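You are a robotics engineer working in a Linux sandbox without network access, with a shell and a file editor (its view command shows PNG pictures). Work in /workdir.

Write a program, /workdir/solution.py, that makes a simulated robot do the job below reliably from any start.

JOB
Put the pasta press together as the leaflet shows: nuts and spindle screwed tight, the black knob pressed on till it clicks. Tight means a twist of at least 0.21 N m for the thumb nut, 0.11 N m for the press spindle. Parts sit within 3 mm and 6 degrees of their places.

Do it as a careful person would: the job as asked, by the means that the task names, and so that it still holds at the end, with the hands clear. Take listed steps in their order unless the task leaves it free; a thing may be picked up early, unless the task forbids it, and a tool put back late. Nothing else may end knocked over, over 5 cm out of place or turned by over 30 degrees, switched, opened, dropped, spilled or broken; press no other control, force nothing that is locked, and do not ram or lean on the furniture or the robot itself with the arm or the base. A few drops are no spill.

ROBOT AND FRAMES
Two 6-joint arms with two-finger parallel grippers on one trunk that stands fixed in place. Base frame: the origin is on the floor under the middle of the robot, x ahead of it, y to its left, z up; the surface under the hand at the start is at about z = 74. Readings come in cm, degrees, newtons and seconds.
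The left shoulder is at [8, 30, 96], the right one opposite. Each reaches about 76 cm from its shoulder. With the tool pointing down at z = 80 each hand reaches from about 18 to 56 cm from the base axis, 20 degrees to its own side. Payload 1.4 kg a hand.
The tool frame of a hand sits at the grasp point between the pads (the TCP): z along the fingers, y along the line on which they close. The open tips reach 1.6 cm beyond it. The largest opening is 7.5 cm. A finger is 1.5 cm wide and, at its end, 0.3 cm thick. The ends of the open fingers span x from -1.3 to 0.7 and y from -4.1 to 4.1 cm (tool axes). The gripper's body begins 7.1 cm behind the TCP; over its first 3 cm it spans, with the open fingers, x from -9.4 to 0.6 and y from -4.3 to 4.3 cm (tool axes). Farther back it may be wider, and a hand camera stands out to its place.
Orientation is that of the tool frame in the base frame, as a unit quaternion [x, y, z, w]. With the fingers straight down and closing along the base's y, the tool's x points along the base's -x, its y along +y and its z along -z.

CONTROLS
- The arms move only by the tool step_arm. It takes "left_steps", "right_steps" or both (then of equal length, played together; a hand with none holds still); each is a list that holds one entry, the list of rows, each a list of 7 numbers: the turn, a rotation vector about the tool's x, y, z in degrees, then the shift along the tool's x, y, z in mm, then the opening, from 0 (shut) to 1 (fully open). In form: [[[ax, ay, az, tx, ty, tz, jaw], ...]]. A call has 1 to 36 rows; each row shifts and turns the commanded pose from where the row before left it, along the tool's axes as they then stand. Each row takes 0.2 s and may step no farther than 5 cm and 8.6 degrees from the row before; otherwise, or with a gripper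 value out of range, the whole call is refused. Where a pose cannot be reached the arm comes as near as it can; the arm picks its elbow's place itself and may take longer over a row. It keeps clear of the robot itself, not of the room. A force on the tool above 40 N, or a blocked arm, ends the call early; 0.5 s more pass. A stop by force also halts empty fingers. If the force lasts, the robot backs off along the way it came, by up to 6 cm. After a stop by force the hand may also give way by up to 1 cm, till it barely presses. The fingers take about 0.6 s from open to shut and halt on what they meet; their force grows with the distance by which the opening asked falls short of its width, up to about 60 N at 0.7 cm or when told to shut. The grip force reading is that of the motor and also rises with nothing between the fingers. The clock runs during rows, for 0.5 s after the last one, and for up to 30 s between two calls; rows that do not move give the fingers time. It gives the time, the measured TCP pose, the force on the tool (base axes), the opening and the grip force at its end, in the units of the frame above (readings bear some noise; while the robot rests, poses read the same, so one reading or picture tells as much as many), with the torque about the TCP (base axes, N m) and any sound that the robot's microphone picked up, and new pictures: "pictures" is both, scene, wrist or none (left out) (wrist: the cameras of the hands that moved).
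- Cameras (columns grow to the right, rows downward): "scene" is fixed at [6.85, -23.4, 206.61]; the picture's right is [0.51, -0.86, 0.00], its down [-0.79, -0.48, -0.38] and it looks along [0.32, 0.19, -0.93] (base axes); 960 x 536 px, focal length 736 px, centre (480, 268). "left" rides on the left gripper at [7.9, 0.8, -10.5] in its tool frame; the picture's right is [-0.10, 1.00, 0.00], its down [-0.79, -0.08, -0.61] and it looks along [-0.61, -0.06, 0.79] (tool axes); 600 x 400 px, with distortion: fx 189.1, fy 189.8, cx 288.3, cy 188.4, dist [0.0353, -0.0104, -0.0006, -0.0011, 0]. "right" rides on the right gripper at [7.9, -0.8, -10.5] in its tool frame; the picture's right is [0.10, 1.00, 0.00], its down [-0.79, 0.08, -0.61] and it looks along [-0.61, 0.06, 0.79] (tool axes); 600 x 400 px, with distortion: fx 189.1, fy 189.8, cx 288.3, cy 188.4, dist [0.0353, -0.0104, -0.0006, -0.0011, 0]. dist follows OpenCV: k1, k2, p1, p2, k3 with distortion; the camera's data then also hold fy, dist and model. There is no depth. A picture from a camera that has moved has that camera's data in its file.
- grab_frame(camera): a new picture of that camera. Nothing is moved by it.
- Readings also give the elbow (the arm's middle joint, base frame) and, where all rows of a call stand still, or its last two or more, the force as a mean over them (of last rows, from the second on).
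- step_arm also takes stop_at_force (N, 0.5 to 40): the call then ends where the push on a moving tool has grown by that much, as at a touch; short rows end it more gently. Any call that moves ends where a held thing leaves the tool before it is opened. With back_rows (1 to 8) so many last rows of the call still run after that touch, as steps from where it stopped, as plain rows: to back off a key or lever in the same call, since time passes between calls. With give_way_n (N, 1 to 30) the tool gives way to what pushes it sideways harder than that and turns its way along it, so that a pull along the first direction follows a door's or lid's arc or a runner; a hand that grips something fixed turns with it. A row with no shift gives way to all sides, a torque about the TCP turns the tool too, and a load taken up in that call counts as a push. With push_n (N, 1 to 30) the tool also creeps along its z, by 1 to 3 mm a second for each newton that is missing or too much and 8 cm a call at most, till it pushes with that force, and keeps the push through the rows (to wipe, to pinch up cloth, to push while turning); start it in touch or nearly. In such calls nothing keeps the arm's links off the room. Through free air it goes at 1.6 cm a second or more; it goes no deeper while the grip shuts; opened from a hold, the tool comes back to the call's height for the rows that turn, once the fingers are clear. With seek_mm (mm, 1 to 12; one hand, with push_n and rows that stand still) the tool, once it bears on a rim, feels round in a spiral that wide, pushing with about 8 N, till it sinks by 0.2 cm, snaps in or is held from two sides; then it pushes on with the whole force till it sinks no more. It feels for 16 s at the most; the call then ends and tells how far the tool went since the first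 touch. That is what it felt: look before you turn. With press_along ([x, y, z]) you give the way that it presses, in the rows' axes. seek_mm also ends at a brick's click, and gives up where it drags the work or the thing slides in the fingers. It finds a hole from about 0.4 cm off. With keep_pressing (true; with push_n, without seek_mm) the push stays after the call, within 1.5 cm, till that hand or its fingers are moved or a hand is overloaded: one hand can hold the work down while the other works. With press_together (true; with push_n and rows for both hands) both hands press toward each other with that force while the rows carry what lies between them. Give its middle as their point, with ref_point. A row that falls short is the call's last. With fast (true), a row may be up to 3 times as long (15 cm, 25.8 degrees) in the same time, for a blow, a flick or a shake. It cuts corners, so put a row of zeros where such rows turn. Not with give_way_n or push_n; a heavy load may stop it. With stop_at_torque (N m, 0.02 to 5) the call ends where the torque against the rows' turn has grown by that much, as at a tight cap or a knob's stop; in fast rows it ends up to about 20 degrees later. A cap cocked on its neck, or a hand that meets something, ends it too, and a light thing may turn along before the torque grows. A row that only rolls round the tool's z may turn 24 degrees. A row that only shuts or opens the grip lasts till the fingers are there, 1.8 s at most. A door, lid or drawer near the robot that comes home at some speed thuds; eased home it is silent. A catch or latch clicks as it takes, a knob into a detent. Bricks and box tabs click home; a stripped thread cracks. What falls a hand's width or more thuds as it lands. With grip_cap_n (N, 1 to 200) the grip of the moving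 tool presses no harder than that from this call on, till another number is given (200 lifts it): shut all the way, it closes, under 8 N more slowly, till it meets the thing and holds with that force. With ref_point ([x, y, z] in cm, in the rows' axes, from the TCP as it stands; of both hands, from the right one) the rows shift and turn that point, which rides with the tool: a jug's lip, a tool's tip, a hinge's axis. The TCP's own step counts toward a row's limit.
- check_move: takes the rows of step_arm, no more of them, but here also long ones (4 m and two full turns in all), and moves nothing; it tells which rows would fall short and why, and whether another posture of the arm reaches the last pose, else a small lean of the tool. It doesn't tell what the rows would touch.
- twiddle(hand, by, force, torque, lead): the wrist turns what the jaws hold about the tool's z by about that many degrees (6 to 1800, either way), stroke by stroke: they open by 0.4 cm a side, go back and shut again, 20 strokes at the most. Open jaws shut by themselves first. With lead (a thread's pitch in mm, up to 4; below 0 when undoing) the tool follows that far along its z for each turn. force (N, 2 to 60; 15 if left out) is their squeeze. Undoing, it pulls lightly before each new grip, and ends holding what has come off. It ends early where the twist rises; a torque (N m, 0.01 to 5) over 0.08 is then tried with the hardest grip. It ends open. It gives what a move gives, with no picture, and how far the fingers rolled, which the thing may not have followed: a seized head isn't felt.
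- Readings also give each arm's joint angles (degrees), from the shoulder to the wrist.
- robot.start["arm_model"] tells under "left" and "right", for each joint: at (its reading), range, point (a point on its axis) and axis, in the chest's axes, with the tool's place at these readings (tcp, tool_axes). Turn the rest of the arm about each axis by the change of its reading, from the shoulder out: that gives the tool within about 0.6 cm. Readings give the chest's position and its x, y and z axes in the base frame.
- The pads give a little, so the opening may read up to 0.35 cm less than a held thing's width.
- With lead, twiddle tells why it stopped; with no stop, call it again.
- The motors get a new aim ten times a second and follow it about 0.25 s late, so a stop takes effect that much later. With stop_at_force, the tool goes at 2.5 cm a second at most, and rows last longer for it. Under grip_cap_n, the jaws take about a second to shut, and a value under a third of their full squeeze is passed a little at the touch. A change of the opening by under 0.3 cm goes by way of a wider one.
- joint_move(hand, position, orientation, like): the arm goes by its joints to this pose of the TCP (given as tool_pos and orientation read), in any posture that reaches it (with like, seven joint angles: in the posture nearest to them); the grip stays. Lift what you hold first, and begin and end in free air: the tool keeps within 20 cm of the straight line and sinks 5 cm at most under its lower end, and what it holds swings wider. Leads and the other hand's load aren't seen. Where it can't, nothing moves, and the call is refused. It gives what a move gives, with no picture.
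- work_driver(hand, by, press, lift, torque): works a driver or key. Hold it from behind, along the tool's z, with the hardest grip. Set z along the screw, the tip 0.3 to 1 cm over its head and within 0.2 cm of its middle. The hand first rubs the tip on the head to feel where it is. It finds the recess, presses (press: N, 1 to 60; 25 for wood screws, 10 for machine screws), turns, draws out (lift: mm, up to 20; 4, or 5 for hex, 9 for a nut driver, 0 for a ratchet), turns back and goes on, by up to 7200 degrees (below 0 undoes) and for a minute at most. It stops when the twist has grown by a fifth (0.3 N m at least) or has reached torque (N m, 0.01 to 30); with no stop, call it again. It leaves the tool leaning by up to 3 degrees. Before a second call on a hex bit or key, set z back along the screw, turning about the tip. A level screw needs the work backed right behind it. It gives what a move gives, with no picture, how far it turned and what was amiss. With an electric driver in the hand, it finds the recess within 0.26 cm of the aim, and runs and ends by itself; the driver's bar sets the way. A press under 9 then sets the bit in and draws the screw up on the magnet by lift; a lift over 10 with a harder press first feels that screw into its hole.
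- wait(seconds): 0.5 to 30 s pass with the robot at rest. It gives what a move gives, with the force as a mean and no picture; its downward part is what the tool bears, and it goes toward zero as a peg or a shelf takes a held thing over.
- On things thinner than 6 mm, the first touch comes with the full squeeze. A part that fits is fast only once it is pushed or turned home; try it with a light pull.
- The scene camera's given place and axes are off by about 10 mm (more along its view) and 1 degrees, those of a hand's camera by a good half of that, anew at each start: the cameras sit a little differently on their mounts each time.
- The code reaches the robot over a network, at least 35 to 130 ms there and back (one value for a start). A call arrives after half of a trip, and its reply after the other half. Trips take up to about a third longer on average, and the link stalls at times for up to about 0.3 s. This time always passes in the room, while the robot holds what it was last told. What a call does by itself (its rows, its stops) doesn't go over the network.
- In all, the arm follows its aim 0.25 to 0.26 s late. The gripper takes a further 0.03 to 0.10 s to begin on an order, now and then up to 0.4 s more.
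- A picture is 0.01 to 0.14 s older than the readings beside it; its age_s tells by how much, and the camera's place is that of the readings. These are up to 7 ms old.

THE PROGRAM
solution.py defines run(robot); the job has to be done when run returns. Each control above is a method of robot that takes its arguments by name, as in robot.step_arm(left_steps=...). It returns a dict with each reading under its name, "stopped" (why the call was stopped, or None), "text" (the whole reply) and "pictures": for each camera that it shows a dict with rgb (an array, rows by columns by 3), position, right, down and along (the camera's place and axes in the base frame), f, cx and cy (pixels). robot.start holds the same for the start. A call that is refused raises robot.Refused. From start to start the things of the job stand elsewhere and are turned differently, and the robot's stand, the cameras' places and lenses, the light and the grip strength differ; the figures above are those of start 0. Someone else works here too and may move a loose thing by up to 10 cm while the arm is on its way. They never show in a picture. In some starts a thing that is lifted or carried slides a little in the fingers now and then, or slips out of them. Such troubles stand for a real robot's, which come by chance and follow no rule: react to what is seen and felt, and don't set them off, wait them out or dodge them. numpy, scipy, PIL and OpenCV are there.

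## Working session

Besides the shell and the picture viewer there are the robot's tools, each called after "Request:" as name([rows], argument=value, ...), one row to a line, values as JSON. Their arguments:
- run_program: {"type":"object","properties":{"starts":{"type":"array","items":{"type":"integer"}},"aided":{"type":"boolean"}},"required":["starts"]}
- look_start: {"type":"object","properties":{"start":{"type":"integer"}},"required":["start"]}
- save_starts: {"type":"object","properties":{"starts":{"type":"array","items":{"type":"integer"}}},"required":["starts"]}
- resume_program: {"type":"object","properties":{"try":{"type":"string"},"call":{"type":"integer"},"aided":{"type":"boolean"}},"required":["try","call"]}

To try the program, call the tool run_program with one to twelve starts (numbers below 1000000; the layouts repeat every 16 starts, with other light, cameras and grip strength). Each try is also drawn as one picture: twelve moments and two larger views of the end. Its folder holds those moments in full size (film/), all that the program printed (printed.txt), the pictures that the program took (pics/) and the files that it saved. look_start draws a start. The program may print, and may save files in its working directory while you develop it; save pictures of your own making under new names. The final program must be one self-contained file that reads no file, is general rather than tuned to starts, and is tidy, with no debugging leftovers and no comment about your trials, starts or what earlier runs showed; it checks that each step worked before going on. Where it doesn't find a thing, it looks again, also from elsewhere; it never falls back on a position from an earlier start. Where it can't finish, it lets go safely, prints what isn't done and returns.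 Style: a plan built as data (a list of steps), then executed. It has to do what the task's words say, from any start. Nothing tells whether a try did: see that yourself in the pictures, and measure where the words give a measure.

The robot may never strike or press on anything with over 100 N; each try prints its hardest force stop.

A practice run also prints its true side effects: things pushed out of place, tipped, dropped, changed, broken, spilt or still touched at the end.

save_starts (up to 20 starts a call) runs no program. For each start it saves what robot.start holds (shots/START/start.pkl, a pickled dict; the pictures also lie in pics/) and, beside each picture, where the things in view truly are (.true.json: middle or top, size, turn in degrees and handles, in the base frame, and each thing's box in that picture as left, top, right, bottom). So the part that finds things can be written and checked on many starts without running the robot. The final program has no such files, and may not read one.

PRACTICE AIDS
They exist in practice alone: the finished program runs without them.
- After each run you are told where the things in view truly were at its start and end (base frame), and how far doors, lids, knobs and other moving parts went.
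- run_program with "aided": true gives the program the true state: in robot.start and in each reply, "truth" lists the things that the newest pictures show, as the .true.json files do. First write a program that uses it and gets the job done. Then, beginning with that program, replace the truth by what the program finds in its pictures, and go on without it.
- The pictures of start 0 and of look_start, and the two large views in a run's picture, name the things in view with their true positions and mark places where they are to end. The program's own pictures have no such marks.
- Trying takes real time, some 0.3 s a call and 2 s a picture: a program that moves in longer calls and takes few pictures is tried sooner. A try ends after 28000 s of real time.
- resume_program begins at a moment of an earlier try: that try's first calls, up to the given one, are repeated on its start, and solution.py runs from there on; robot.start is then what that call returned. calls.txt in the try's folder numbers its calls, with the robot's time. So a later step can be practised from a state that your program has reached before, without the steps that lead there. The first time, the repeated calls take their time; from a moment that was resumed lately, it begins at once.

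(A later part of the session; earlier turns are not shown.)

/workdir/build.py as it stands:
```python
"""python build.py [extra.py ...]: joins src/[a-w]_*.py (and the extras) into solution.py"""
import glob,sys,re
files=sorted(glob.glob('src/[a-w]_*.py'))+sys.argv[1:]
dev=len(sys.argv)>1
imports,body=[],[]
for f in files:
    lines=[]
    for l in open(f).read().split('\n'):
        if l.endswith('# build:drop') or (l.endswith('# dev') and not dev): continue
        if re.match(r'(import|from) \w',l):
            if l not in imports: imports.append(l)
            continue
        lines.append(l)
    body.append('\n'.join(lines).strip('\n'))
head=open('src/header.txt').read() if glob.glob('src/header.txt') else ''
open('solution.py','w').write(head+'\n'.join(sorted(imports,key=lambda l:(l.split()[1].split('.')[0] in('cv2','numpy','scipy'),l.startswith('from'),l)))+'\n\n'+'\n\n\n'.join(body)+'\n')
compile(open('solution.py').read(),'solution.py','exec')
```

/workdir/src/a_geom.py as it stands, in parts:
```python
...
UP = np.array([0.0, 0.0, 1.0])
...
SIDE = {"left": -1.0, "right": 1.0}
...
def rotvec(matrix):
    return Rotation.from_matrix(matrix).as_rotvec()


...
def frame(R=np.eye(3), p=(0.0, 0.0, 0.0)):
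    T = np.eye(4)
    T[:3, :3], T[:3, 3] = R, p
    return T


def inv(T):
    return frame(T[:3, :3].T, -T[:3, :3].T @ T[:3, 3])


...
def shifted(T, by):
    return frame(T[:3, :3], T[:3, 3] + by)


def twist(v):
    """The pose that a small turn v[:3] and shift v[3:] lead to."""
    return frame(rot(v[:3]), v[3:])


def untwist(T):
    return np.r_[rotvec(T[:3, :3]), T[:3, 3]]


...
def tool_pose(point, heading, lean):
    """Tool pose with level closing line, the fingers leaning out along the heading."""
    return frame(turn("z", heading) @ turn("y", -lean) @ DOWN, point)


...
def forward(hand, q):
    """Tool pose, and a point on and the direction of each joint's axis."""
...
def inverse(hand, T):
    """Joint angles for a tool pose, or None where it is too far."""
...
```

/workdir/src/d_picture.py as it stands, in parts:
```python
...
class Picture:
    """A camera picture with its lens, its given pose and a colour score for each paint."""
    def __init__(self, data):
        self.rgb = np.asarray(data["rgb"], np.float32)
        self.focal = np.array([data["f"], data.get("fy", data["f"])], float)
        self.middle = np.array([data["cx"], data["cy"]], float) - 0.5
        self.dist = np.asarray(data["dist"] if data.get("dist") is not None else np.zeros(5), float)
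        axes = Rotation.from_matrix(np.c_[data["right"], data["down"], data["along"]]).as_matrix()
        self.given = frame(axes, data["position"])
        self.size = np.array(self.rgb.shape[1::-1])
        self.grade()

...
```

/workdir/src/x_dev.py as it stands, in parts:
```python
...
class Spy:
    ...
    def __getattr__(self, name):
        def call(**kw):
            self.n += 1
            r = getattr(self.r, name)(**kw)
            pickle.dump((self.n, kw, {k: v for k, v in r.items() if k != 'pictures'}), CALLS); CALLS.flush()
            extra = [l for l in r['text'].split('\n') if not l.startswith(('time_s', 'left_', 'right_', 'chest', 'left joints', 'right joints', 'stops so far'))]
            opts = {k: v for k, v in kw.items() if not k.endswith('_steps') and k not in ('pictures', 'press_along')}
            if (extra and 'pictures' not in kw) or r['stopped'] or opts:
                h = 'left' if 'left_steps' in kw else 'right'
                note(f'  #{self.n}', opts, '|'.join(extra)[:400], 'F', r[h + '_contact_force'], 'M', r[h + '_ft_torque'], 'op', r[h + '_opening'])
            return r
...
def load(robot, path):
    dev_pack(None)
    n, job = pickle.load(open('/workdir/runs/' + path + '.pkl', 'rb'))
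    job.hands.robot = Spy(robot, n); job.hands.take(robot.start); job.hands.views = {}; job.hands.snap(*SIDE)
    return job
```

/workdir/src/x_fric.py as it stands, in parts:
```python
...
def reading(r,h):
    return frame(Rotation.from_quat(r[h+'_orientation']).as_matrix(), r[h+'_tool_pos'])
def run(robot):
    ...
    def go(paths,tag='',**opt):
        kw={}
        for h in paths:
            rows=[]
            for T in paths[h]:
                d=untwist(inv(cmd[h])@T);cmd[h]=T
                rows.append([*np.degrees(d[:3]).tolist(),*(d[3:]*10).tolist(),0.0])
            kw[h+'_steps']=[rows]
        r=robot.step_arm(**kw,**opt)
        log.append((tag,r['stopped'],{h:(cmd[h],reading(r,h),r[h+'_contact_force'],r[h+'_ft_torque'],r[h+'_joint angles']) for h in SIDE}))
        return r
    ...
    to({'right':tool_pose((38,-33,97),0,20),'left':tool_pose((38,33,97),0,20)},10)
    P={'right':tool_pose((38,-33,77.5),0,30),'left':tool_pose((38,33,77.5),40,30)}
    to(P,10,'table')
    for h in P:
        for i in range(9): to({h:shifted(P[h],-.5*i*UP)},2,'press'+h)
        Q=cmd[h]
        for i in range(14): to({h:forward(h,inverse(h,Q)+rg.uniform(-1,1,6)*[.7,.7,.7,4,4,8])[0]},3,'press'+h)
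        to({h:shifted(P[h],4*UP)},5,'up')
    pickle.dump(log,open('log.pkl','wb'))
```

```bash
cd /workdir && cat > tmp/k2.py <<'E'
from dev import *
log=pickle.load(open(f'runs/012_start0/log.pkl','rb'))
tags=[]
for t,_,_ in log:
    if t not in tags: tags.append(t)
for h in SIDE:
  for tag in tags:
    E=np.array([np.r_[(d[h][1][:3,3]-d[h][0][:3,3])*10, np.degrees(rotvec(d[h][1][:3,:3]@d[h][0][:3,:3].T)),inverse(h,d[h][1])-inverse(h,d[h][0])] for t,s,d in log if t==tag])
    if len(tag)<3: print(h,tag,'mean',E.mean(0),'\n      std',E.std(0))
    if tag=='S' and h=='right': print(E)
for t,s,d in log:
    if t.startswith('press'):
        h=t[5:];c,m,F,M,j=d[h];q=inverse(h,m);P,pts,ax=forward(h,q)
        J=np.c_[np.cross(ax,P[:3,3]-pts)/100,ax]
        print(h,bool(s),inverse(h,c)-q,J@np.r_[F,M],F)
E
export OMP_NUM_THREADS=1; python tmp/k2.py | cut -c1-170
```

```text
left  mean [-3.95  0.95  0.12  0.43  0.59 -0.25 -0.09 -0.44  0.64  0.38  0.31 -0.52] 
      std [2.29 0.97 3.18 0.29 0.19 0.23 0.14 0.79 0.52 0.29 0.28 0.38]
left go mean [-2.5  -1.    2.4   0.27 -0.04  0.29  0.16 -0.9   0.92 -0.22  0.42  0.31] 
      std [0. 0. 0. 0. 0. 0. 0. 0. 0. 0. 0. 0.]
left A mean [-0.57 -0.23  2.16  0.31  0.09  0.32  0.15 -0.19 -0.2   0.32  0.49  0.3 ] 
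      std [0.42 0.67 2.4  0.19 0.27 0.08 0.11 0.25 0.22 0.15 0.19 0.11]
left B mean [-1.59  1.06 -0.51  0.16  0.6   0.57 -0.02  0.16 -0.3   0.58  0.51  0.38] 
      std [0.68 0.82 2.48 0.15 0.26 0.13 0.1  0.37 0.34 0.21 0.14 0.07]
left B+ mean [-1.5   1.02 -0.67  0.16  0.61  0.55 -0.02  0.19 -0.33  0.58  0.5   0.36] 
      std [0.55 0.71 2.33 0.17 0.26 0.14 0.08 0.33 0.22 0.23 0.15 0.09]
left C mean [-5.23  0.43  0.59  0.22  0.95  0.32 -0.03 -0.42  0.28  0.98  0.53  0.08] 
      std [1.89 0.39 1.37 0.08 0.37 0.19 0.04 0.24 0.42 0.4  0.11 0.22]
left D mean [-7.2   0.12  1.88  0.49  1.07 -0.1   0.02 -0.8   0.55  1.29  0.64 -0.4 ] 
      std [0.75 0.59 2.2  0.07 0.3  0.1  0.08 0.3  0.19 0.1  0.1  0.13]
left E mean [-6.    0.01 -1.87  0.22  1.43 -0.08  0.01 -0.06  0.11  1.37  0.49 -0.31] 
      std [0.48 0.5  2.27 0.18 0.33 0.1  0.1  0.41 0.33 0.25 0.18 0.12]
left F mean [-6.35  0.63 -0.56 -0.06  1.19 -0.52 -0.23 -0.2   0.09  1.5  -0.09 -0.81] 
      std [0.55 0.33 0.69 0.08 0.09 0.07 0.04 0.18 0.31 0.2  0.08 0.09]
left G mean [-6.33  1.04 -0.58  0.1   1.06 -0.34 -0.22 -0.39  0.44  1.14  0.1  -0.69] 
      std [0.35 0.39 0.72 0.11 0.11 0.08 0.08 0.14 0.26 0.19 0.15 0.09]
left H mean [-4.95  0.88  4.88  0.65  0.15 -0.09 -0.03 -1.18  0.72  0.55  0.55 -0.41] 
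      std [0.8  0.54 1.87 0.06 0.27 0.1  0.05 0.22 0.25 0.2  0.1  0.1 ]
left S mean [-5.82  1.03  2.88  0.56  0.72 -0.25 -0.06 -0.72  0.28  1.17  0.52 -0.62] 
      std [0.28 0.26 1.42 0.07 0.17 0.04 0.04 0.2  0.19 0.15 0.06 0.05]
left up mean [-8.55  2.95  0.95  0.29  0.88 -0.63 -0.51 -1.33  1.3   0.51 -0.19 -1.23] 
      std [1.45 0.05 2.35 0.09 0.48 0.05 0.06 0.39 0.03 0.1  0.1  0.03]
right  mean [-2.63  6.75 -1.2  -0.48 -0.3  -0.17  1.34 -0.24  0.64 -0.58  1.25  1.01] 
      std [1.96 3.79 2.22 0.32 0.52 0.1  0.79 0.48 0.19 0.29 0.72 0.69]
right go mean [-2.5  -4.6   2.3   0.02  0.19 -0.83 -0.3  -0.98  0.92  0.19  0.21  0.5 ] 
      std [0. 0. 0. 0. 0. 0. 0. 0. 0. 0. 0. 0.]
right A mean [-0.76 -0.72  0.52 -0.25  0.04 -0.49  0.1  -0.11 -0.01  0.26  0.5   0.37] 
      std [0.31 0.47 3.27 0.25 0.3  0.07 0.08 0.35 0.36 0.33 0.09 0.09]
right B mean [-1.1   0.22 -0.53 -0.28  0.12 -0.58  0.24 -0.    0.03  0.18  0.62  0.56] 
      std [0.4  0.62 1.79 0.15 0.2  0.07 0.11 0.18 0.25 0.2  0.2  0.09]
right B+ mean [-0.86  0.27 -0.21 -0.29  0.09 -0.58  0.24  0.03 -0.08  0.24  0.64  0.55] 
      std [0.54 0.76 2.06 0.16 0.21 0.09 0.1  0.19 0.35 0.3  0.19 0.08]
right C mean [-2.72  4.2   2.41 -0.91  0.01 -0.72  1.02  0.37 -1.29  1.33  1.64  0.98] 
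      std [0.97 2.06 2.35 0.31 0.19 0.1  0.41 0.18 0.64 0.56 0.51 0.16]
right D mean [-3.66  6.79  3.3  -1.34 -0.24 -0.47  1.51  0.51 -1.71  1.62  2.18  0.9 ] 
      std [0.3  0.59 2.23 0.17 0.26 0.08 0.07 0.26 0.15 0.17 0.08 0.1 ]
right E mean [-4.25  9.51 -3.88 -1.47  0.27 -0.37  1.78  1.2  -1.34  1.06  2.16  1.13] 
      std [0.35 0.28 1.46 0.16 0.09 0.17 0.06 0.09 0.36 0.34 0.22 0.15]
right F mean [-3.46  8.25 -2.52 -1.02 -0.23 -0.12  1.51  0.55 -0.41  0.12  1.76  0.77] 
      std [0.49 0.53 0.55 0.08 0.12 0.08 0.06 0.18 0.28 0.19 0.07 0.1 ]
right G mean [-3.37  8.44 -2.08 -0.98 -0.22 -0.1   1.51  0.59 -0.56  0.23  1.71  0.77] 
      std [0.53 0.38 0.39 0.05 0.11 0.08 0.06 0.09 0.11 0.11 0.08 0.07]
right H mean [-2.69 10.25  4.3  -0.47 -1.16 -0.26  1.7  -0.06 -0.58 -0.18  1.94  1.03] 
      std [0.38 0.75 1.42 0.2  0.12 0.11 0.1  0.16 0.16 0.15 0.18 0.1 ]
right S mean [-4.75  8.56  0.15 -0.77 -0.35 -0.25  1.59  0.1  -0.22  0.15  1.74  1.03] 
      std [0.45 0.55 1.64 0.14 0.22 0.05 0.05 0.12 0.24 0.2  0.06 0.04]
[[-4.    9.4   0.9  -0.49 -0.81 -0.19  1.62 -0.17  0.24 -0.57  1.72  1.01]
 [-4.    9.5   1.8  -0.49 -0.81 -0.19  1.64 -0.14 -0.02 -0.35  1.73  1.02]
 [-3.9   9.4   2.7  -0.49 -0.81 -0.19  1.62 -0.11 -0.27 -0.13  1.72  1.01]
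 [-4.    9.5   3.7  -0.49 -0.81 -0.19  1.64 -0.1  -0.52  0.1   1.73  1.02]
 [-3.7   9.    4.   -0.49 -0.81 -0.19  1.56 -0.09 -0.59  0.18  1.68  0.96]
 [-4.2   8.9   3.6  -0.53 -0.67 -0.21  1.57 -0.08 -0.57  0.29  1.68  1.01]
 [-4.7   9.1   2.4  -0.6  -0.58 -0.1   1.62 -0.07 -0.36  0.18  1.64  0.94]
 [-5.5   9.6   0.6  -0.78 -0.37 -0.14  1.75  0.06 -0.26  0.22  1.78  1.06]
 [-4.8   9.    2.   -0.7  -0.5  -0.23  1.65  0.01 -0.44  0.3   1.77  1.05]
 [-4.5   8.7   1.   -0.75 -0.36 -0.25  1.58  0.16 -0.5   0.35  1.72  1.03]
 [-4.1   9.    2.   -0.71 -0.46 -0.26  1.6   0.19 -0.74  0.45  1.76  1.04]
 [-4.6   9.    1.2  -0.7  -0.5  -0.23  1.63  0.03 -0.3   0.13  1.77  1.04]
 [-4.5   8.5   1.3  -0.75 -0.36 -0.25  1.56  0.13 -0.53  0.41  1.71  1.02]
 [-4.8   8.5   0.4  -0.75 -0.36 -0.25  1.58  0.06 -0.2   0.16  1.72  1.03]
 [-5.    8.   -1.3  -0.88 -0.29 -0.27  1.57  0.06  0.12 -0.04  1.8   1.  ]
 [-5.    8.7   0.2  -0.75 -0.36 -0.25  1.62  0.03 -0.13  0.1   1.74  1.06]
 [-4.7   9.    1.2  -0.75 -0.36 -0.25  1.63  0.15 -0.53  0.39  1.75  1.07]
 [-4.7   9.2   0.6  -0.75 -0.36 -0.25  1.65  0.17 -0.42  0.26  1.76  1.09]
 [-4.7   9.1  -0.1  -0.81 -0.26 -0.13  1.63  0.26 -0.46  0.32  1.69  0.97]
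 [-4.7   8.4   0.2  -0.78 -0.25 -0.24  1.55  0.17 -0.37  0.32  1.68  1.02]
 [-4.5   8.4  -0.6  -0.88 -0.29 -0.27  1.58  0.23 -0.3   0.21  1.8   1.01]
 [-5.    8.6  -1.4  -0.88 -0.29 -0.27  1.64  0.14  0.02 -0.02  1.84  1.05]
 [-5.2   7.9  -2.2  -0.85 -0.01 -0.25  1.51  0.23 -0.02  0.15  1.62  1.02]
 [-5.    8.4  -1.2  -0.93 -0.15 -0.29  1.61  0.26 -0.26  0.28  1.8   1.06]
 [-5.2   7.8  -1.9  -0.81 -0.15 -0.23  1.51  0.08  0.19 -0.05  1.63  0.99]
 [-5.    8.4  -1.1  -0.93 -0.15 -0.29  1.61  0.26 -0.28  0.3   1.8   1.06]
 [-5.2   8.   -2.1  -0.93 -0.15 -0.29  1.58  0.17  0.09  0.03  1.79  1.04]
 [-5.2   8.4  -1.2  -0.93 -0.15 -0.29  1.62  0.21 -0.19  0.26  1.81  1.07]
 [-5.2   8.   -1.8  -0.81 -0.15 -0.23  1.53  0.11  0.12 -0.01  1.64  1.  ]
 [-5.3   8.3  -0.9  -0.93 -0.15 -0.29  1.62  0.18 -0.2   0.31  1.81  1.07]
 [-4.7   8.4  -0.5  -0.78 -0.25 -0.24  1.55  0.16 -0.2   0.16  1.68  1.02]
 [-5.1   8.   -1.2  -0.93 -0.15 -0.29  1.57  0.19 -0.15  0.24  1.78  1.03]
 [-5.1   8.8  -0.3  -0.88 -0.29 -0.27  1.67  0.15 -0.24  0.23  1.85  1.07]
 [-5.1   7.9  -1.4  -0.93 -0.15 -0.29  1.56  0.18 -0.09  0.19  1.78  1.02]
 [-4.8   8.4  -0.3  -0.75 -0.36 -0.25  1.57  0.04 -0.02 -0.01  1.72  1.02]
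 [-4.4   7.8  -1.   -0.88 -0.29 -0.27  1.51  0.18 -0.13  0.09  1.76  0.95]
 [-4.3   7.9  -0.3  -0.86 -0.24 -0.41  1.52  0.22 -0.36  0.31  1.81  1.09]
 [-4.7   7.7  -0.4  -0.75 -0.24 -0.34  1.48  0.06 -0.07  0.12  1.67  1.06]
 [-5.5   8.   -1.8  -0.82 -0.12 -0.26  1.55  0.09  0.15  0.02  1.67  1.05]
 [-5.3   7.8  -0.8  -0.82 -0.12 -0.26  1.52  0.09 -0.09  0.25  1.65  1.02]]
right up mean [-9.8  10.25 15.6   1.2   1.87 -0.27  1.36 -3.78 -1.13  6.78 -0.1   1.92] 
      std [0.7  0.35 0.8  0.06 0.11 0.01 0.03 0.06 0.13 0.07 0.03 0.04]
right False [-1.53  1.99 -1.06  0.06 -1.66 -0.98] [ 0.19  0.03  0.01  0.01 -0.1   0.03] [0.1, 0.6, -0.1]
right False [-1.52  1.67 -0.99  0.04 -1.57 -1.  ] [ 0.28 -0.27 -0.38 -0.17 -0.14  0.02] [0.7, 0.8, 0.6]
right False [-1.46  1.78 -1.04 -0.02 -1.53 -0.94] [ 0.04 -0.08  0.05  0.06 -0.03  0.03] [-0.3, 0.2, 0.6]
right False [-1.51  1.74 -1.01  0.14 -1.55 -0.99] [-0.19 -0.33 -0.47 -0.24  0.1  -0.01] [0.7, -0.6, 0.5]
right False [-1.53  1.96 -1.07 -0.02 -1.67 -0.98] [ 0.01 -1.17 -0.37 -0.05 -0.    0.02] [-1.4, 0.2, 5.0]
right False [-1.55  3.01 -0.94 -1.19 -1.68 -1.  ] [-0.12 -2.88 -0.89 -0.13  0.05 -0.04] [-3.6, -0.2, 12.3]
right False [-1.53  4.13 -0.86 -2.4  -1.67 -0.98] [ 0.12 -4.1  -0.67  0.17 -0.09  0.06] [-6.9, 1.0, 18.9]
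right False [-1.48  5.31 -0.94 -3.39 -1.64 -0.94] [-0.01 -5.6  -0.65  0.37 -0.05  0.04] [-10.3, 0.8, 26.5]
right False [-1.49  6.13 -0.74 -4.65 -1.69 -1.05] [-0.29 -6.91 -0.26  0.75  0.13  0.01] [-14.3, 0.3, 33.8]
right True [-1.78  7.19 -0.48 -8.85 -0.26 -2.59] [ 0.2  -0.88 -0.09  0.09 -0.12  0.05] [-1.6, 0.8, 4.3]
right False [-2.21  7.34 -1.04 -7.17  1.61 -3.8 ] [ 0.95 -1.16  0.28  0.3  -0.56  0.22] [-3.3, 3.4, 6.3]
right False [-1.71  6.61 -0.68 -4.66 -0.14 -1.94] [-0.02 -0.8  -0.95 -0.45  0.   -0.04] [1.2, -0.3, 1.8]
right False [-1.86  7.22 -0.76 -6.11 -0.67 -1.92] [-0.15 -1.09 -0.29 -0.02  0.07 -0.07] [-1.6, -0.5, 4.7]
right False [-1.25  6.58 -0.43 -7.16 -2.82 -1.18] [-0.6  -1.19 -0.26  0.04  0.35 -0.12] [-2.0, -1.8, 5.4]
right False [-1.42  6.76 -0.16 -6.05 -1.9  -2.29] [-0.3  -0.82 -0.21  0.02  0.15 -0.01] [-1.2, -0.8, 3.7]
right False [-1.78  7.71 -0.75 -8.96  1.35 -2.41] [ 0.17 -2.23 -0.39  0.13 -0.19 -0.01] [-3.7, 0.5, 10.4]
right False [ -1.99   6.91  -1.05 -10.79   0.93  -3.18] [ 0.57 -1.58  0.12  0.36 -0.37  0.17] [-3.7, 2.2, 8.4]
right False [-1.52  6.51 -0.57 -6.96 -0.76 -2.04] [-0.19 -0.3   0.35  0.21  0.14 -0.01] [-1.9, -0.4, 2.1]
right False [-1.9   7.23 -0.86 -7.61  1.62 -3.44] [ 0.29 -1.02 -0.34 -0.03 -0.19  0.07] [-1.1, 1.0, 4.4]
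right False [-2.49  6.7  -0.28 -7.94  2.58 -2.84] [ 0.84 -1.02 -0.28 -0.03 -0.5   0.11] [-1.2, 2.6, 4.4]
right False [-2.01  7.11 -0.5  -3.93  2.57 -3.43] [ 0.41 -1.24 -1.37 -0.63 -0.28  0.09] [1.7, 1.2, 3.1]
right False [-2.25  7.6  -0.56 -7.65  2.35 -4.02] [ 1.   -1.6   0.19  0.32 -0.6   0.21] [-4.0, 3.4, 8.4]
right False [-1.76  6.98 -0.74 -3.71 -0.57 -2.79] [ 0.3  -0.66 -0.63 -0.28 -0.18  0.07] [0.6, 1.0, 1.8]
left False [ 0.57  1.72 -1.33 -0.42  0.29  1.2 ] [-0.32 -0.11 -0.03  0.01  0.17 -0.04] [-0.2, 1.0, 0.5]
left False [ 0.65  2.1  -1.03 -0.82  0.33  1.16] [ 0.25 -0.1   0.19  0.18 -0.12  0.03] [-0.8, -1.0, 1.0]
left False [ 0.57  2.29 -1.05 -0.9   0.26  1.11] [ 0.04 -0.28 -0.23 -0.08 -0.01  0.04] [0.1, -0.2, 0.9]
left False [ 0.63  2.32 -0.8  -1.27  0.36  1.29] [-0.2   0.07  0.08  0.05  0.11 -0.02] [-0.1, 0.6, -0.1]
left False [ 0.65  2.2  -0.91 -0.88  0.42  1.28] [ 0.02 -0.19 -0.19 -0.08  0.05  0.01] [0.2, -0.1, 0.5]
left False [ 0.69  2.35 -0.97 -1.12  0.34  1.2 ] [-0.04 -0.77 -0.21  0.02  0.04  0.01] [-1.0, 0.0, 3.3]
left False [ 0.76  3.43 -0.89 -2.25  0.41  1.41] [ 0.23 -2.39 -0.22  0.35  0.09 -0.08] [-4.3, -1.2, 11.3]
left False [ 0.63  4.53 -0.91 -3.28  0.22  1.33] [ 0.38 -3.52 -0.28  0.52  0.13 -0.09] [-6.5, -2.0, 16.7]
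left False [ 0.67  5.63 -0.88 -4.38  0.26  1.48] [ 0.31 -5.14 -0.41  0.74  0.35 -0.14] [-9.5, -2.2, 24.3]
left False [ 0.42  6.1  -0.77 -2.41 -2.13  2.66] [ 0.37 -5.65 -0.67  0.69  0.43 -0.22] [-9.7, -2.2, 26.1]
left False [ 0.02  5.79 -0.59 -3.59  0.75  2.52] [ 1.16 -5.98 -0.87  0.58  0.19 -0.18] [-9.8, -4.7, 27.5]
left False [-0.07  5.93 -1.04 -4.13 -0.71  1.64] [ 0.82 -5.19  0.07  0.96  0.28 -0.11] [-11.1, -4.1, 25.5]
left False [ 0.08  5.06 -1.06 -3.7  -0.74  3.27] [ 0.72 -4.4   0.24  0.95  0.27 -0.27] [-10.0, -3.2, 22.1]
left False [-0.22  5.67 -1.02 -3.45  0.52  1.41] [ 0.99 -5.5  -0.36  0.81  0.11 -0.09] [-10.4, -4.5, 26.1]
left False [ 0.56  5.57 -1.05 -5.77 -2.7   3.15] [ 0.07 -5.58 -0.23  0.92  0.63 -0.29] [-11.0, -1.4, 26.9]
left False [ 0.48  5.19 -0.59 -2.78 -1.05  2.76] [ 0.37 -5.2  -1.17  0.27  0.39 -0.17] [-7.2, -1.9, 23.0]
left False [ 0.2   5.58 -1.76 -6.43  0.07  2.91] [ 0.87 -5.55  0.26  1.15  0.26 -0.26] [-12.5, -4.1, 27.8]
left False [-0.03  5.25 -0.96 -3.19  1.9   0.96] [ 1.47 -4.52 -0.43  0.58 -0.2  -0.05] [-8.1, -5.6, 21.2]
left False [ 0.3   6.16 -0.95 -6.57 -2.03  3.67] [ 0.52 -6.94 -0.16  1.12  0.54 -0.31] [-14.1, -3.2, 33.6]
left False [ 0.74  5.7  -1.59 -6.86 -0.96  3.76] [ 0.29 -5.95  0.15  1.21  0.6  -0.44] [-12.9, -2.0, 29.6]
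left False [ 0.67  5.14 -1.25 -6.14 -2.96  3.17] [ 0.27 -5.66 -0.26  0.88  0.44 -0.24] [-11.1, -2.1, 27.2]
left False [ 0.65  5.47 -1.45 -5.48 -1.32  1.95] [-0.2  -5.09  0.37  1.16  0.71 -0.27] [-11.9, -0.8, 25.8]
left False [ 0.22  5.27 -0.76 -2.43 -0.06  1.33] [ 0.59 -4.44 -0.56  0.51  0.19 -0.07] [-7.5, -2.9, 20.6]
```

```bash
cd /workdir && cat > tmp/k3.py <<'E'
from dev import *
log=pickle.load(open(f'runs/005_start17/log.pkl','rb'))
for r in log:
    p=r['pictures']['left'];print({k:v for k,v in p.items() if k in('position','right','down','along','age_s')}, r['left_tool_pos'],r['left_orientation'])
    print(untwist(inv(reading(r,'left'))@Picture(p).given)*[57.3,57.3,57.3,10,10,10])
# replay rounding
L=pickle.load(open(f'runs/012_start0/log.pkl','rb'))
src=open('src/x_fric.py').read().replace("pickle.dump(log,open('log.pkl','wb'))","pass")
class Fake:
    def __init__(s):
        s.start={};s.rows=[]
        for h in SIDE:
            T=L[0][2][h][0];s.start.update({h+'_orientation':Rotation.from_matrix(T[:3,:3]).as_quat(),h+'_tool_pos':T[:3,3],h+'_contact_force':0,h+'_ft_torque':0,h+'_joint angles':0,'stopped':None})
    def step_arm(s,**kw): s.rows.append(kw);return s.start
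exec(src);f=Fake();run(f)
for dr,dp in ((9,9),(9,1),(2,1),(1,1)):
  for h in SIDE:
    T=L[0][2][h][0];E=[]
    for kw,(t,s,d) in zip(f.rows,L):
        for row in kw.get(h+'_steps',[[]])[0]: T=T@twist(np.r_[np.radians(np.round(row[:3],dr)),np.round(row[3:6],dp)/10])
        if t in 'FG' and t: E.append(inverse(h,d[h][1])-inverse(h,T))
    print(dr,dp,h,np.mean(E,0),np.std(E,0))
E
export OMP_NUM_THREADS=1; python tmp/k3.py | cut -c1-370; sed -n 45,50p runs/012_start0/calls.txt | cut -c1-400
```

```text
{'position': array([31.8 , 30.7 , 99.04]), 'right': array([0.11, 0.99, 0.01]), 'down': array([ 0.79, -0.09,  0.61]), 'along': array([ 0.61, -0.06, -0.79]), 'age_s': 0.043} [39.76, 29.99, 88.57] [0.004, 1.0, 0.003, 0.001]
[ -28.51  -31.25   91.81   79.45    7.09 -104.82]
{'position': array([ 25.85,  21.55, 104.73]), 'right': array([0.3 , 0.95, 0.  ]), 'down': array([ 0.73, -0.23,  0.64]), 'along': array([ 0.61, -0.19, -0.77]), 'age_s': 0.027} [33.83, 19.09, 94.58] [0.105, 0.994, -0.003, 0.018]
[ -28.45  -31.36   91.81   79.42    7.16 -104.48]
{'position': array([ 33.58,  17.52, 102.08]), 'right': array([0.34, 0.94, 0.03]), 'down': array([ 0.51, -0.21,  0.83]), 'along': array([ 0.79, -0.27, -0.55]), 'age_s': 0.044} [43.93, 14.04, 94.73] [0.126, 0.979, -0.023, 0.162]
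[ -28.42  -31.26   91.72   79.39    7.07 -104.75]
{'position': array([ 34.15,  24.49, 101.78]), 'right': array([0.02, 1.  , 0.03]), 'down': array([ 0.61, -0.04,  0.8 ]), 'along': array([ 0.8 ,  0.  , -0.61]), 'age_s': 0.017} [44.58, 24.6, 93.74] [-0.036, 0.991, 0.008, 0.131]
[ -28.5   -31.31   91.81   79.62    7.08 -104.66]
9 9 left [-0.22 -0.29  0.26  1.32  0.   -0.75] [0.06 0.19 0.34 0.27 0.15 0.11]
9 9 right [ 1.51  0.57 -0.48  0.18  1.73  0.77] [0.06 0.14 0.22 0.17 0.08 0.09]
9 1 left [ 0.13  1.03 -1.53  1.69  0.15 -0.42] [0.06 0.15 0.24 0.19 0.16 0.11]
9 1 right [ 0.31  0.29 -0.23  0.26  1.05 -0.21] [0.05 0.13 0.24 0.19 0.08 0.08]
2 1 left [ 0.05  0.13  0.19 -0.    0.01 -0.02] [0.05 0.13 0.23 0.17 0.09 0.08]
2 1 right [ 0.03  0.08  0.2  -0.17  0.16  0.05] [0.05 0.13 0.22 0.17 0.08 0.11]
1 1 left [ -1.39  -9.83  18.78 -15.21  -7.2  -13.2 ] [0.15 1.62 2.93 2.25 0.28 0.61]
1 1 right [ -0.65  -0.21   0.58  -0.43  -4.35 -10.75] [0.23 0.38 0.62 0.62 0.56 0.39]
45 103.6 s step_arm
46 105.8 s step_arm
47 108.1 s step_arm
48 110.4 s step_arm
49 112.6 s step_arm
50 115.0 s step_arm
```

```bash
cd /workdir && cat > src/x_fric.py <<'E'
import pickle
def reading(r,h):
    return frame(Rotation.from_quat(r[h+'_orientation']).as_matrix(), r[h+'_tool_pos'])
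def run(robot):
    r=robot.start; log=[]
    cmd={h:reading(r,h) for h,s in SIDE.items()}
    def go(paths,tag='',**opt):
        kw={}
        for h in paths:
            rows=[]
            for T in paths[h]:
                d=untwist(inv(cmd[h])@T);a,b=np.degrees(d[:3]).round(2),(d[3:]*10).round(1);cmd[h]=cmd[h]@twist(np.r_[np.radians(a),b/10])
                rows.append([*a.tolist(),*b.tolist(),0.0])
            kw[h+'_steps']=[rows]
        r=robot.step_arm(**kw,**opt)
        log.append((tag,r['stopped'],{h:(cmd[h],reading(r,h),r[h+'_contact_force'],r[h+'_ft_torque'],r[h+'_joint angles']) for h in SIDE}))
        return r
    def line(a,b,n):
        d=untwist(inv(a)@b);return [a@twist(d*(i+1)/n) for i in range(n)]
    def to(goals,n,tag='',**opt): return go({h:line(cmd[h],g,n) for h,g in goals.items()},tag,**opt)
    W={'right':tool_pose((50,-5,97),60,35),'left':tool_pose((50,40,92),-20,30)}
    to({h:shifted(cmd[h],9*UP) for h in W},4)
    to(W,14,'go')
    rg=np.random.default_rng(0)
    f=np.array([.22,.65,-.35,-.3,.28,.25])
    for i in range(14):
        for name,n,a,b in (('1',6,1.9,1.1),('2',10,1.9,1),('3',10,1.6,1),('4',8,2.6,.4),('5',10,np.repeat([1.7,2.6],3),np.repeat([1,1.2],3)),('6',16,2,.8),('7',10,np.array([2.2,1.6,2.2,2.4,2.4,2.4]),np.array([1.2,.8,1.2,1.2,1.2,1.2]))):
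            G={h:shifted(W[h],rg.uniform(-.2,.2,3)) for h in W}
            go({h:line(cmd[h],forward(h,inverse(h,G[h])+rg.choice([-3,3],6)*f)[0],2)+[forward(h,inverse(h,G[h])+(-1)**k*f*m)[0] for k,m in enumerate(np.linspace(a,b,n))]+[G[h]] for h in W},name)
    for k,(x,z,lean) in enumerate(((36,92,0),(46,92,20),(55,96,40),(58,104,65))):
        P={h:tool_pose((x,-30*s,z),0,lean) for h,s in SIDE.items()};to(P,14)
        for sg in (1,-1,1,-1):
            go({h:[forward(h,inverse(h,P[h])+sg*m*np.abs(f))[0] for m in (2,4,6,5,4,3,2,1,0)] for h in W},'f%d%+d'%(k,sg))
    pickle.dump(log,open('log.pkl','wb'))
E
python build.py src/x_fric.py
cat > tmp/k2.py <<'E'
from dev import *
import glob
for p in sorted(glob.glob('runs/013_*')):
  log=pickle.load(open(p+'/log.pkl','rb'))
  def E(tag,h): return np.array([np.r_[(d[h][1][:3,3]-d[h][0][:3,3])*10, np.degrees(rotvec(d[h][1][:3,:3]@d[h][0][:3,:3].T)),inverse(h,d[h][1])-inverse(h,d[h][0])] for t,s,d in log if t==tag])
  for h in SIDE:
    print(p,h,E('6',h).mean(0))
    for tag in '1234567': print('  ',tag,E(tag,h).std(0))
    for k in range(4): print('  fr',k,(E('f%d+1'%k,h).mean(0)-E('f%d-1'%k,h).mean(0))[6:]/2,(E('f%d+1'%k,h).mean(0)+E('f%d-1'%k,h).mean(0))[:]/2)
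E
```

```text
(no output)
```

Request:
run_program(starts=[0,3,5], aided=true)

```text
start 0: the program ran to its end; ended at 380 s after 120 calls; force stops 0; side effects: none; picture: runs/013_start0/film.png
truly, at the start (base frame, cm): pasta die middle [46.3, 8.3, 75.0], turned -73.0 degrees; press barrel middle [49.3, 30.2, 78.2], turned -82.0 degrees; press piston middle [48.1, 21.6, 76.1], turned -118.0 degrees; press yoke middle [35.6, -16.2, 75.1], turned -106.0 degrees; hand wheel middle [62.2, -25.4, 75.1], turned -97.0 degrees; thumb nut middle [59.5, -0.5, 74.8], turned -76.0 degrees; thumb nut middle [51.2, -18.8, 74.8], turned -97.0 degrees; press spindle middle [48.5, -38.0, 80.3], turned -90.0 degrees; spindle knob middle [51.8, 15.3, 75.0], turned -99.0 degrees; leaflet middle [74.7, 5.3, 87.3], turned -95.0 degrees
truly, at the end (base frame, cm): pasta die middle [46.3, 8.3, 75.0], turned -73.0 degrees; press barrel middle [49.3, 30.2, 78.2], turned -82.0 degrees; press piston middle [48.1, 21.6, 76.1], turned -118.0 degrees; press yoke middle [35.6, -16.2, 75.1], turned -106.0 degrees; hand wheel middle [62.2, -25.4, 75.1], turned -97.0 degrees; thumb nut middle [59.5, -0.5, 74.8], turned -76.0 degrees; thumb nut middle [51.2, -18.8, 74.8], turned -97.0 degrees; press spindle middle [48.5, -38.0, 80.3], turned -90.0 degrees; spindle knob middle [51.8, 15.3, 75.0], turned -99.0 degrees; leaflet middle [74.7, 5.3, 87.3], turned -95.0 degrees; semola packet middle [93.7, 42.0, 82.5], turned -99.0 degrees

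start 3: the program ran to its end; ended at 367 s after 120 calls; force stops 0; side effects: none; picture: runs/013_start3/film.png
truly, at the start (base frame, cm): pasta die middle [44.1, 11.9, 75.0], turned -81.0 degrees; press barrel middle [62.6, 23.3, 78.2], turned -127.0 degrees; press piston middle [35.8, 13.3, 76.1], turned -86.0 degrees; press yoke middle [41.7, -23.8, 75.1], turned -119.0 degrees; hand wheel middle [53.6, -27.6, 75.1], turned -81.0 degrees; thumb nut middle [58.2, 10.8, 74.8], turned -76.0 degrees; thumb nut middle [50.3, -18.9, 74.8], turned -97.0 degrees; press spindle middle [48.5, -38.0, 80.3], turned -90.0 degrees; spindle knob middle [45.4, 19.6, 75.0], turned -88.0 degrees; leaflet middle [75.6, -14.9, 87.3], turned -100.0 degrees
truly, at the end (base frame, cm): pasta die middle [44.1, 11.9, 75.0], turned -81.0 degrees; press barrel middle [62.6, 23.3, 78.2], turned -127.0 degrees; press piston middle [35.8, 13.3, 76.1], turned -86.0 degrees; press yoke middle [41.7, -23.8, 75.1], turned -119.0 degrees; hand wheel middle [53.6, -27.6, 75.1], turned -81.0 degrees; thumb nut middle [58.2, 10.8, 74.8], turned -76.0 degrees; thumb nut middle [50.3, -18.9, 74.8], turned -97.0 degrees; press spindle middle [48.5, -38.0, 80.3], turned -90.0 degrees; spindle knob middle [45.4, 19.6, 75.0], turned -88.0 degrees; leaflet middle [75.6, -14.9, 87.3], turned -100.0 degrees; semola packet middle [93.7, 42.0, 82.5], turned -99.0 degrees

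start 5: the program ran to its end; ended at 368 s after 120 calls; force stops 0; side effects: none; picture: runs/013_start5/film.png
truly, at the start (base frame, cm): pasta die middle [45.5, 8.4, 75.0], turned -99.0 degrees; press barrel middle [58.1, 26.1, 78.2], turned -92.0 degrees; press piston middle [48.3, 19.0, 76.1], turned -100.0 degrees; press yoke middle [37.1, -16.2, 75.1], turned -87.0 degrees; hand wheel middle [58.1, -29.9, 75.1], turned -92.0 degrees; thumb nut middle [53.9, 10.8, 74.8], turned -85.0 degrees; thumb nut middle [47.0, -20.7, 74.8], turned -72.0 degrees; press spindle middle [48.5, -38.0, 80.3], turned -90.0 degrees; spindle knob middle [59.6, 17.7, 75.0], turned -94.0 degrees; leaflet middle [76.9, -10.2, 87.3], turned -85.0 degrees
truly, at the end (base frame, cm): pasta die middle [45.5, 8.4, 75.0], turned -99.0 degrees; press barrel middle [58.1, 26.1, 78.2], turned -92.0 degrees; press piston middle [48.3, 19.0, 76.1], turned -100.0 degrees; press yoke middle [37.1, -16.2, 75.1], turned -87.0 degrees; hand wheel middle [58.1, -29.9, 75.1], turned -92.0 degrees; thumb nut middle [53.9, 10.8, 74.8], turned -85.0 degrees; thumb nut middle [47.0, -20.7, 74.8], turned -72.0 degrees; press spindle middle [48.5, -38.0, 80.3], turned -90.0 degrees; spindle knob middle [59.6, 17.7, 75.0], turned -94.0 degrees; leaflet middle [76.9, -10.2, 87.3], turned -85.0 degrees; semola packet middle [93.7, 42.0, 82.5], turned -99.0 degrees
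```

```bash
cd /workdir && export OMP_NUM_THREADS=1; python tmp/k2.py | cut -c1-170
```

```text
runs/013_start0 left [-0.64  0.01 -1.29  0.02  0.25  0.06  0.02  0.11  0.07  0.05  0.11  0.04]
   1 [0.92 0.69 2.   0.18 0.38 0.14 0.07 0.27 0.2  0.25 0.14 0.11]
   2 [0.82 0.5  1.4  0.1  0.29 0.09 0.07 0.14 0.19 0.22 0.14 0.09]
   3 [0.78 0.68 1.47 0.18 0.28 0.1  0.03 0.2  0.22 0.22 0.15 0.08]
   4 [0.66 0.61 1.18 0.11 0.22 0.13 0.08 0.14 0.22 0.24 0.09 0.1 ]
   5 [0.68 0.39 1.14 0.12 0.19 0.09 0.04 0.14 0.16 0.13 0.11 0.08]
   6 [0.59 0.58 0.7  0.11 0.15 0.09 0.06 0.09 0.13 0.13 0.11 0.07]
   7 [0.53 0.45 1.45 0.09 0.19 0.13 0.05 0.19 0.2  0.15 0.11 0.12]
  fr 0 [ 0.26  0.51  0.31 -0.02  0.37  0.43] [-0.22  0.07 -0.47  0.03  0.11 -0.05  0.01  0.09  0.02  0.01  0.03 -0.04]
  fr 1 [0.14 0.67 0.38 0.23 0.2  0.19] [-1.09  0.69 -1.29  0.05  0.24  0.22 -0.07  0.05  0.2  -0.01  0.09  0.12]
  fr 2 [0.17 0.68 0.2  0.33 0.23 0.21] [-0.71 -0.04 -2.34  0.03  0.3   0.01  0.02  0.16  0.18 -0.03  0.04  0.01]
  fr 3 [0.11 0.76 0.27 0.42 0.09 0.19] [-0.3  -0.18 -1.65 -0.01  0.2   0.07  0.05  0.1   0.11 -0.    0.1   0.05]
runs/013_start0 right [-0.31 -0.74 -1.5  -0.16  0.15 -0.09 -0.03  0.02  0.23 -0.05  0.09  0.01]
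   1 [0.64 0.52 1.28 0.19 0.21 0.12 0.07 0.17 0.23 0.21 0.15 0.13]
   2 [0.62 0.52 1.42 0.16 0.21 0.16 0.04 0.2  0.28 0.24 0.13 0.14]
   3 [0.49 0.47 1.1  0.14 0.15 0.16 0.07 0.21 0.26 0.23 0.15 0.14]
   4 [0.53 0.48 1.18 0.11 0.14 0.11 0.06 0.14 0.26 0.26 0.12 0.08]
   5 [0.53 0.49 1.2  0.09 0.17 0.13 0.06 0.13 0.2  0.22 0.1  0.07]
   6 [0.43 0.35 1.01 0.13 0.11 0.1  0.06 0.15 0.22 0.21 0.13 0.08]
   7 [0.46 0.48 1.15 0.13 0.18 0.11 0.05 0.13 0.15 0.15 0.11 0.1 ]
  fr 0 [0.18 0.61 0.28 0.14 0.26 0.38] [-0.13 -0.03 -0.5   0.03  0.   -0.14 -0.04  0.    0.12 -0.12 -0.04  0.1 ]
  fr 1 [0.22 0.63 0.29 0.32 0.26 0.29] [-0.21 -0.39 -0.75 -0.04  0.07 -0.06 -0.04  0.06  0.09 -0.08  0.05  0.01]
  fr 2 [0.26 0.74 0.24 0.42 0.37 0.25] [-0.96  0.07 -1.58  0.02  0.23 -0.05  0.01  0.03  0.22 -0.02  0.02  0.07]
  fr 3 [0.26 0.73 0.31 0.4  0.3  0.42] [-1.1  -0.37 -1.86 -0.08  0.18 -0.19  0.03 -0.08  0.38 -0.13  0.22  0.02]
runs/013_start3 left [-0.66 -0.5  -1.44 -0.03  0.24 -0.04  0.05  0.09  0.13  0.02  0.04 -0.  ]
   1 [1.45 0.79 2.19 0.18 0.33 0.13 0.11 0.29 0.34 0.17 0.19 0.11]
   2 [0.66 0.45 1.01 0.09 0.17 0.12 0.07 0.16 0.18 0.23 0.12 0.12]
   3 [0.64 0.65 1.04 0.15 0.19 0.12 0.08 0.2  0.19 0.16 0.14 0.11]
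   4 [0.91 0.76 0.96 0.1  0.22 0.14 0.1  0.23 0.27 0.22 0.12 0.14]
   5 [0.82 0.42 0.77 0.1  0.15 0.09 0.08 0.2  0.27 0.18 0.11 0.08]
   6 [0.58 0.63 0.63 0.12 0.22 0.09 0.07 0.12 0.21 0.29 0.1  0.06]
   7 [0.57 0.6  1.23 0.11 0.15 0.13 0.08 0.16 0.24 0.17 0.15 0.12]
  fr 0 [0.24 0.76 0.12 0.24 0.32 0.29] [-0.23  0.51 -0.31  0.03  0.2   0.17 -0.1   0.16 -0.1   0.14  0.02  0.08]
  fr 1 [0.22 0.63 0.44 0.32 0.33 0.17] [-0.39 -1.04 -0.4   0.03  0.19 -0.05  0.17  0.12 -0.09  0.16  0.07  0.11]
  fr 2 [0.21 0.73 0.23 0.32 0.21 0.2 ] [-0.3  -0.54 -1.54  0.02  0.24 -0.06  0.07  0.18 -0.01  0.07  0.02  0.  ]
  fr 3 [0.1  0.65 0.51 0.33 0.07 0.22] [ 0.   -0.01 -1.13 -0.06  0.09 -0.01 -0.02  0.1   0.08 -0.09 -0.06  0.05]
runs/013_start3 right [ 0.1  -0.67 -1.58 -0.09  0.24 -0.1  -0.08  0.17  0.    0.06 -0.01  0.03]
   1 [0.63 1.1  1.38 0.15 0.23 0.14 0.13 0.26 0.31 0.24 0.16 0.15]
   2 [0.81 0.73 1.54 0.12 0.2  0.16 0.08 0.19 0.36 0.29 0.16 0.13]
   3 [0.8  0.83 1.78 0.17 0.25 0.12 0.08 0.18 0.38 0.35 0.13 0.12]
   4 [0.7  0.67 1.52 0.13 0.11 0.15 0.07 0.25 0.44 0.35 0.15 0.12]
   5 [0.71 0.45 1.58 0.12 0.25 0.11 0.07 0.19 0.33 0.29 0.1  0.1 ]
   6 [0.57 0.73 1.33 0.11 0.19 0.14 0.07 0.16 0.27 0.25 0.1  0.08]
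   7 [0.63 0.58 1.24 0.1  0.18 0.15 0.09 0.17 0.34 0.28 0.12 0.15]
  fr 0 [0.3  0.6  0.45 0.15 0.37 0.33] [-0.58 -0.03 -0.32  0.03  0.11 -0.15 -0.04  0.01  0.1   0.01 -0.04  0.11]
  fr 1 [0.27 0.79 0.2  0.27 0.26 0.19] [-0.99 -0.68 -0.99  0.06  0.21 -0.02 -0.13  0.03  0.16  0.02 -0.1  -0.08]
  fr 2 [0.19 0.74 0.36 0.23 0.19 0.24] [ 0.48 -0.61 -0.27 -0.01 -0.15 -0.07 -0.07  0.02  0.12 -0.29 -0.   -0.  ]
  fr 3 [0.21 0.69 0.24 0.38 0.13 0.33] [ 0.4   0.23 -1.17 -0.02  0.13 -0.08  0.06  0.2  -0.08  0.01  0.14  0.05]
runs/013_start5 left [-0.69 -0.14 -1.44  0.03  0.28  0.09  0.04  0.1   0.1   0.02  0.16  0.08]
   1 [1.03 0.92 1.68 0.14 0.37 0.14 0.11 0.23 0.17 0.27 0.1  0.09]
   2 [0.75 0.75 0.97 0.13 0.2  0.11 0.08 0.15 0.19 0.2  0.13 0.1 ]
   3 [0.61 0.73 1.34 0.17 0.24 0.15 0.08 0.21 0.19 0.23 0.17 0.08]
   4 [0.83 0.48 1.35 0.14 0.29 0.1  0.06 0.17 0.16 0.24 0.12 0.09]
   5 [0.52 0.6  1.01 0.07 0.19 0.12 0.07 0.16 0.15 0.17 0.08 0.09]
   6 [0.81 0.77 0.88 0.13 0.22 0.14 0.06 0.12 0.18 0.17 0.18 0.09]
   7 [0.35 0.5  0.97 0.1  0.14 0.12 0.07 0.11 0.16 0.18 0.12 0.1 ]
  fr 0 [0.16 0.57 0.23 0.2  0.31 0.33] [-0.17 -0.31 -0.33  0.03  0.14  0.05  0.06  0.12 -0.04  0.07  0.03  0.12]
  fr 1 [0.26 0.65 0.41 0.31 0.36 0.28] [-0.35  0.08 -0.79 -0.04  0.1   0.08 -0.03  0.06  0.09 -0.05 -0.03  0.07]
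  fr 2 [0.26 0.69 0.24 0.22 0.37 0.19] [-0.3   0.07 -1.87  0.05  0.24 -0.04 -0.    0.19  0.06 -0.01  0.01 -0.05]
  fr 3 [0.2  0.65 0.31 0.43 0.2  0.17] [-0.39 -0.22 -1.54 -0.01  0.18 -0.04  0.02  0.07  0.13 -0.02 -0.02  0.01]
runs/013_start5 right [-0.46 -0.2  -1.78 -0.1   0.24 -0.05  0.    0.11  0.16 -0.02  0.01  0.06]
   1 [0.59 0.74 1.46 0.13 0.25 0.12 0.08 0.27 0.29 0.28 0.12 0.09]
   2 [0.6  0.84 1.38 0.11 0.21 0.12 0.09 0.1  0.19 0.13 0.1  0.09]
   3 [0.83 0.7  1.59 0.19 0.26 0.08 0.1  0.24 0.26 0.24 0.15 0.1 ]
   4 [0.66 0.51 1.16 0.12 0.13 0.11 0.07 0.17 0.24 0.23 0.08 0.08]
   5 [0.55 0.47 1.08 0.12 0.17 0.13 0.06 0.13 0.22 0.19 0.16 0.1 ]
   6 [0.36 0.71 0.89 0.07 0.15 0.11 0.07 0.11 0.22 0.22 0.08 0.08]
   7 [0.6  0.52 0.86 0.1  0.14 0.12 0.05 0.18 0.25 0.2  0.1  0.13]
  fr 0 [0.17 0.66 0.08 0.26 0.37 0.43] [-0.05  0.04 -1.04  0.09  0.2  -0.03 -0.04  0.23 -0.02 -0.01 -0.09 -0.01]
  fr 1 [0.19 0.63 0.3  0.21 0.37 0.25] [-0.47 -0.33 -0.89 -0.12  0.16  0.04  0.    0.09  0.06  0.01  0.1  -0.07]
  fr 2 [0.2  0.78 0.31 0.32 0.28 0.32] [-0.07  0.62 -1.43 -0.04  0.19  0.02  0.09  0.19 -0.02  0.02  0.07  0.04]
  fr 3 [0.14 0.66 0.26 0.45 0.13 0.33] [-0.53 -0.17 -1.74  0.08  0.21 -0.08 -0.02  0.05  0.18 -0.03  0.01  0.1 ]
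```

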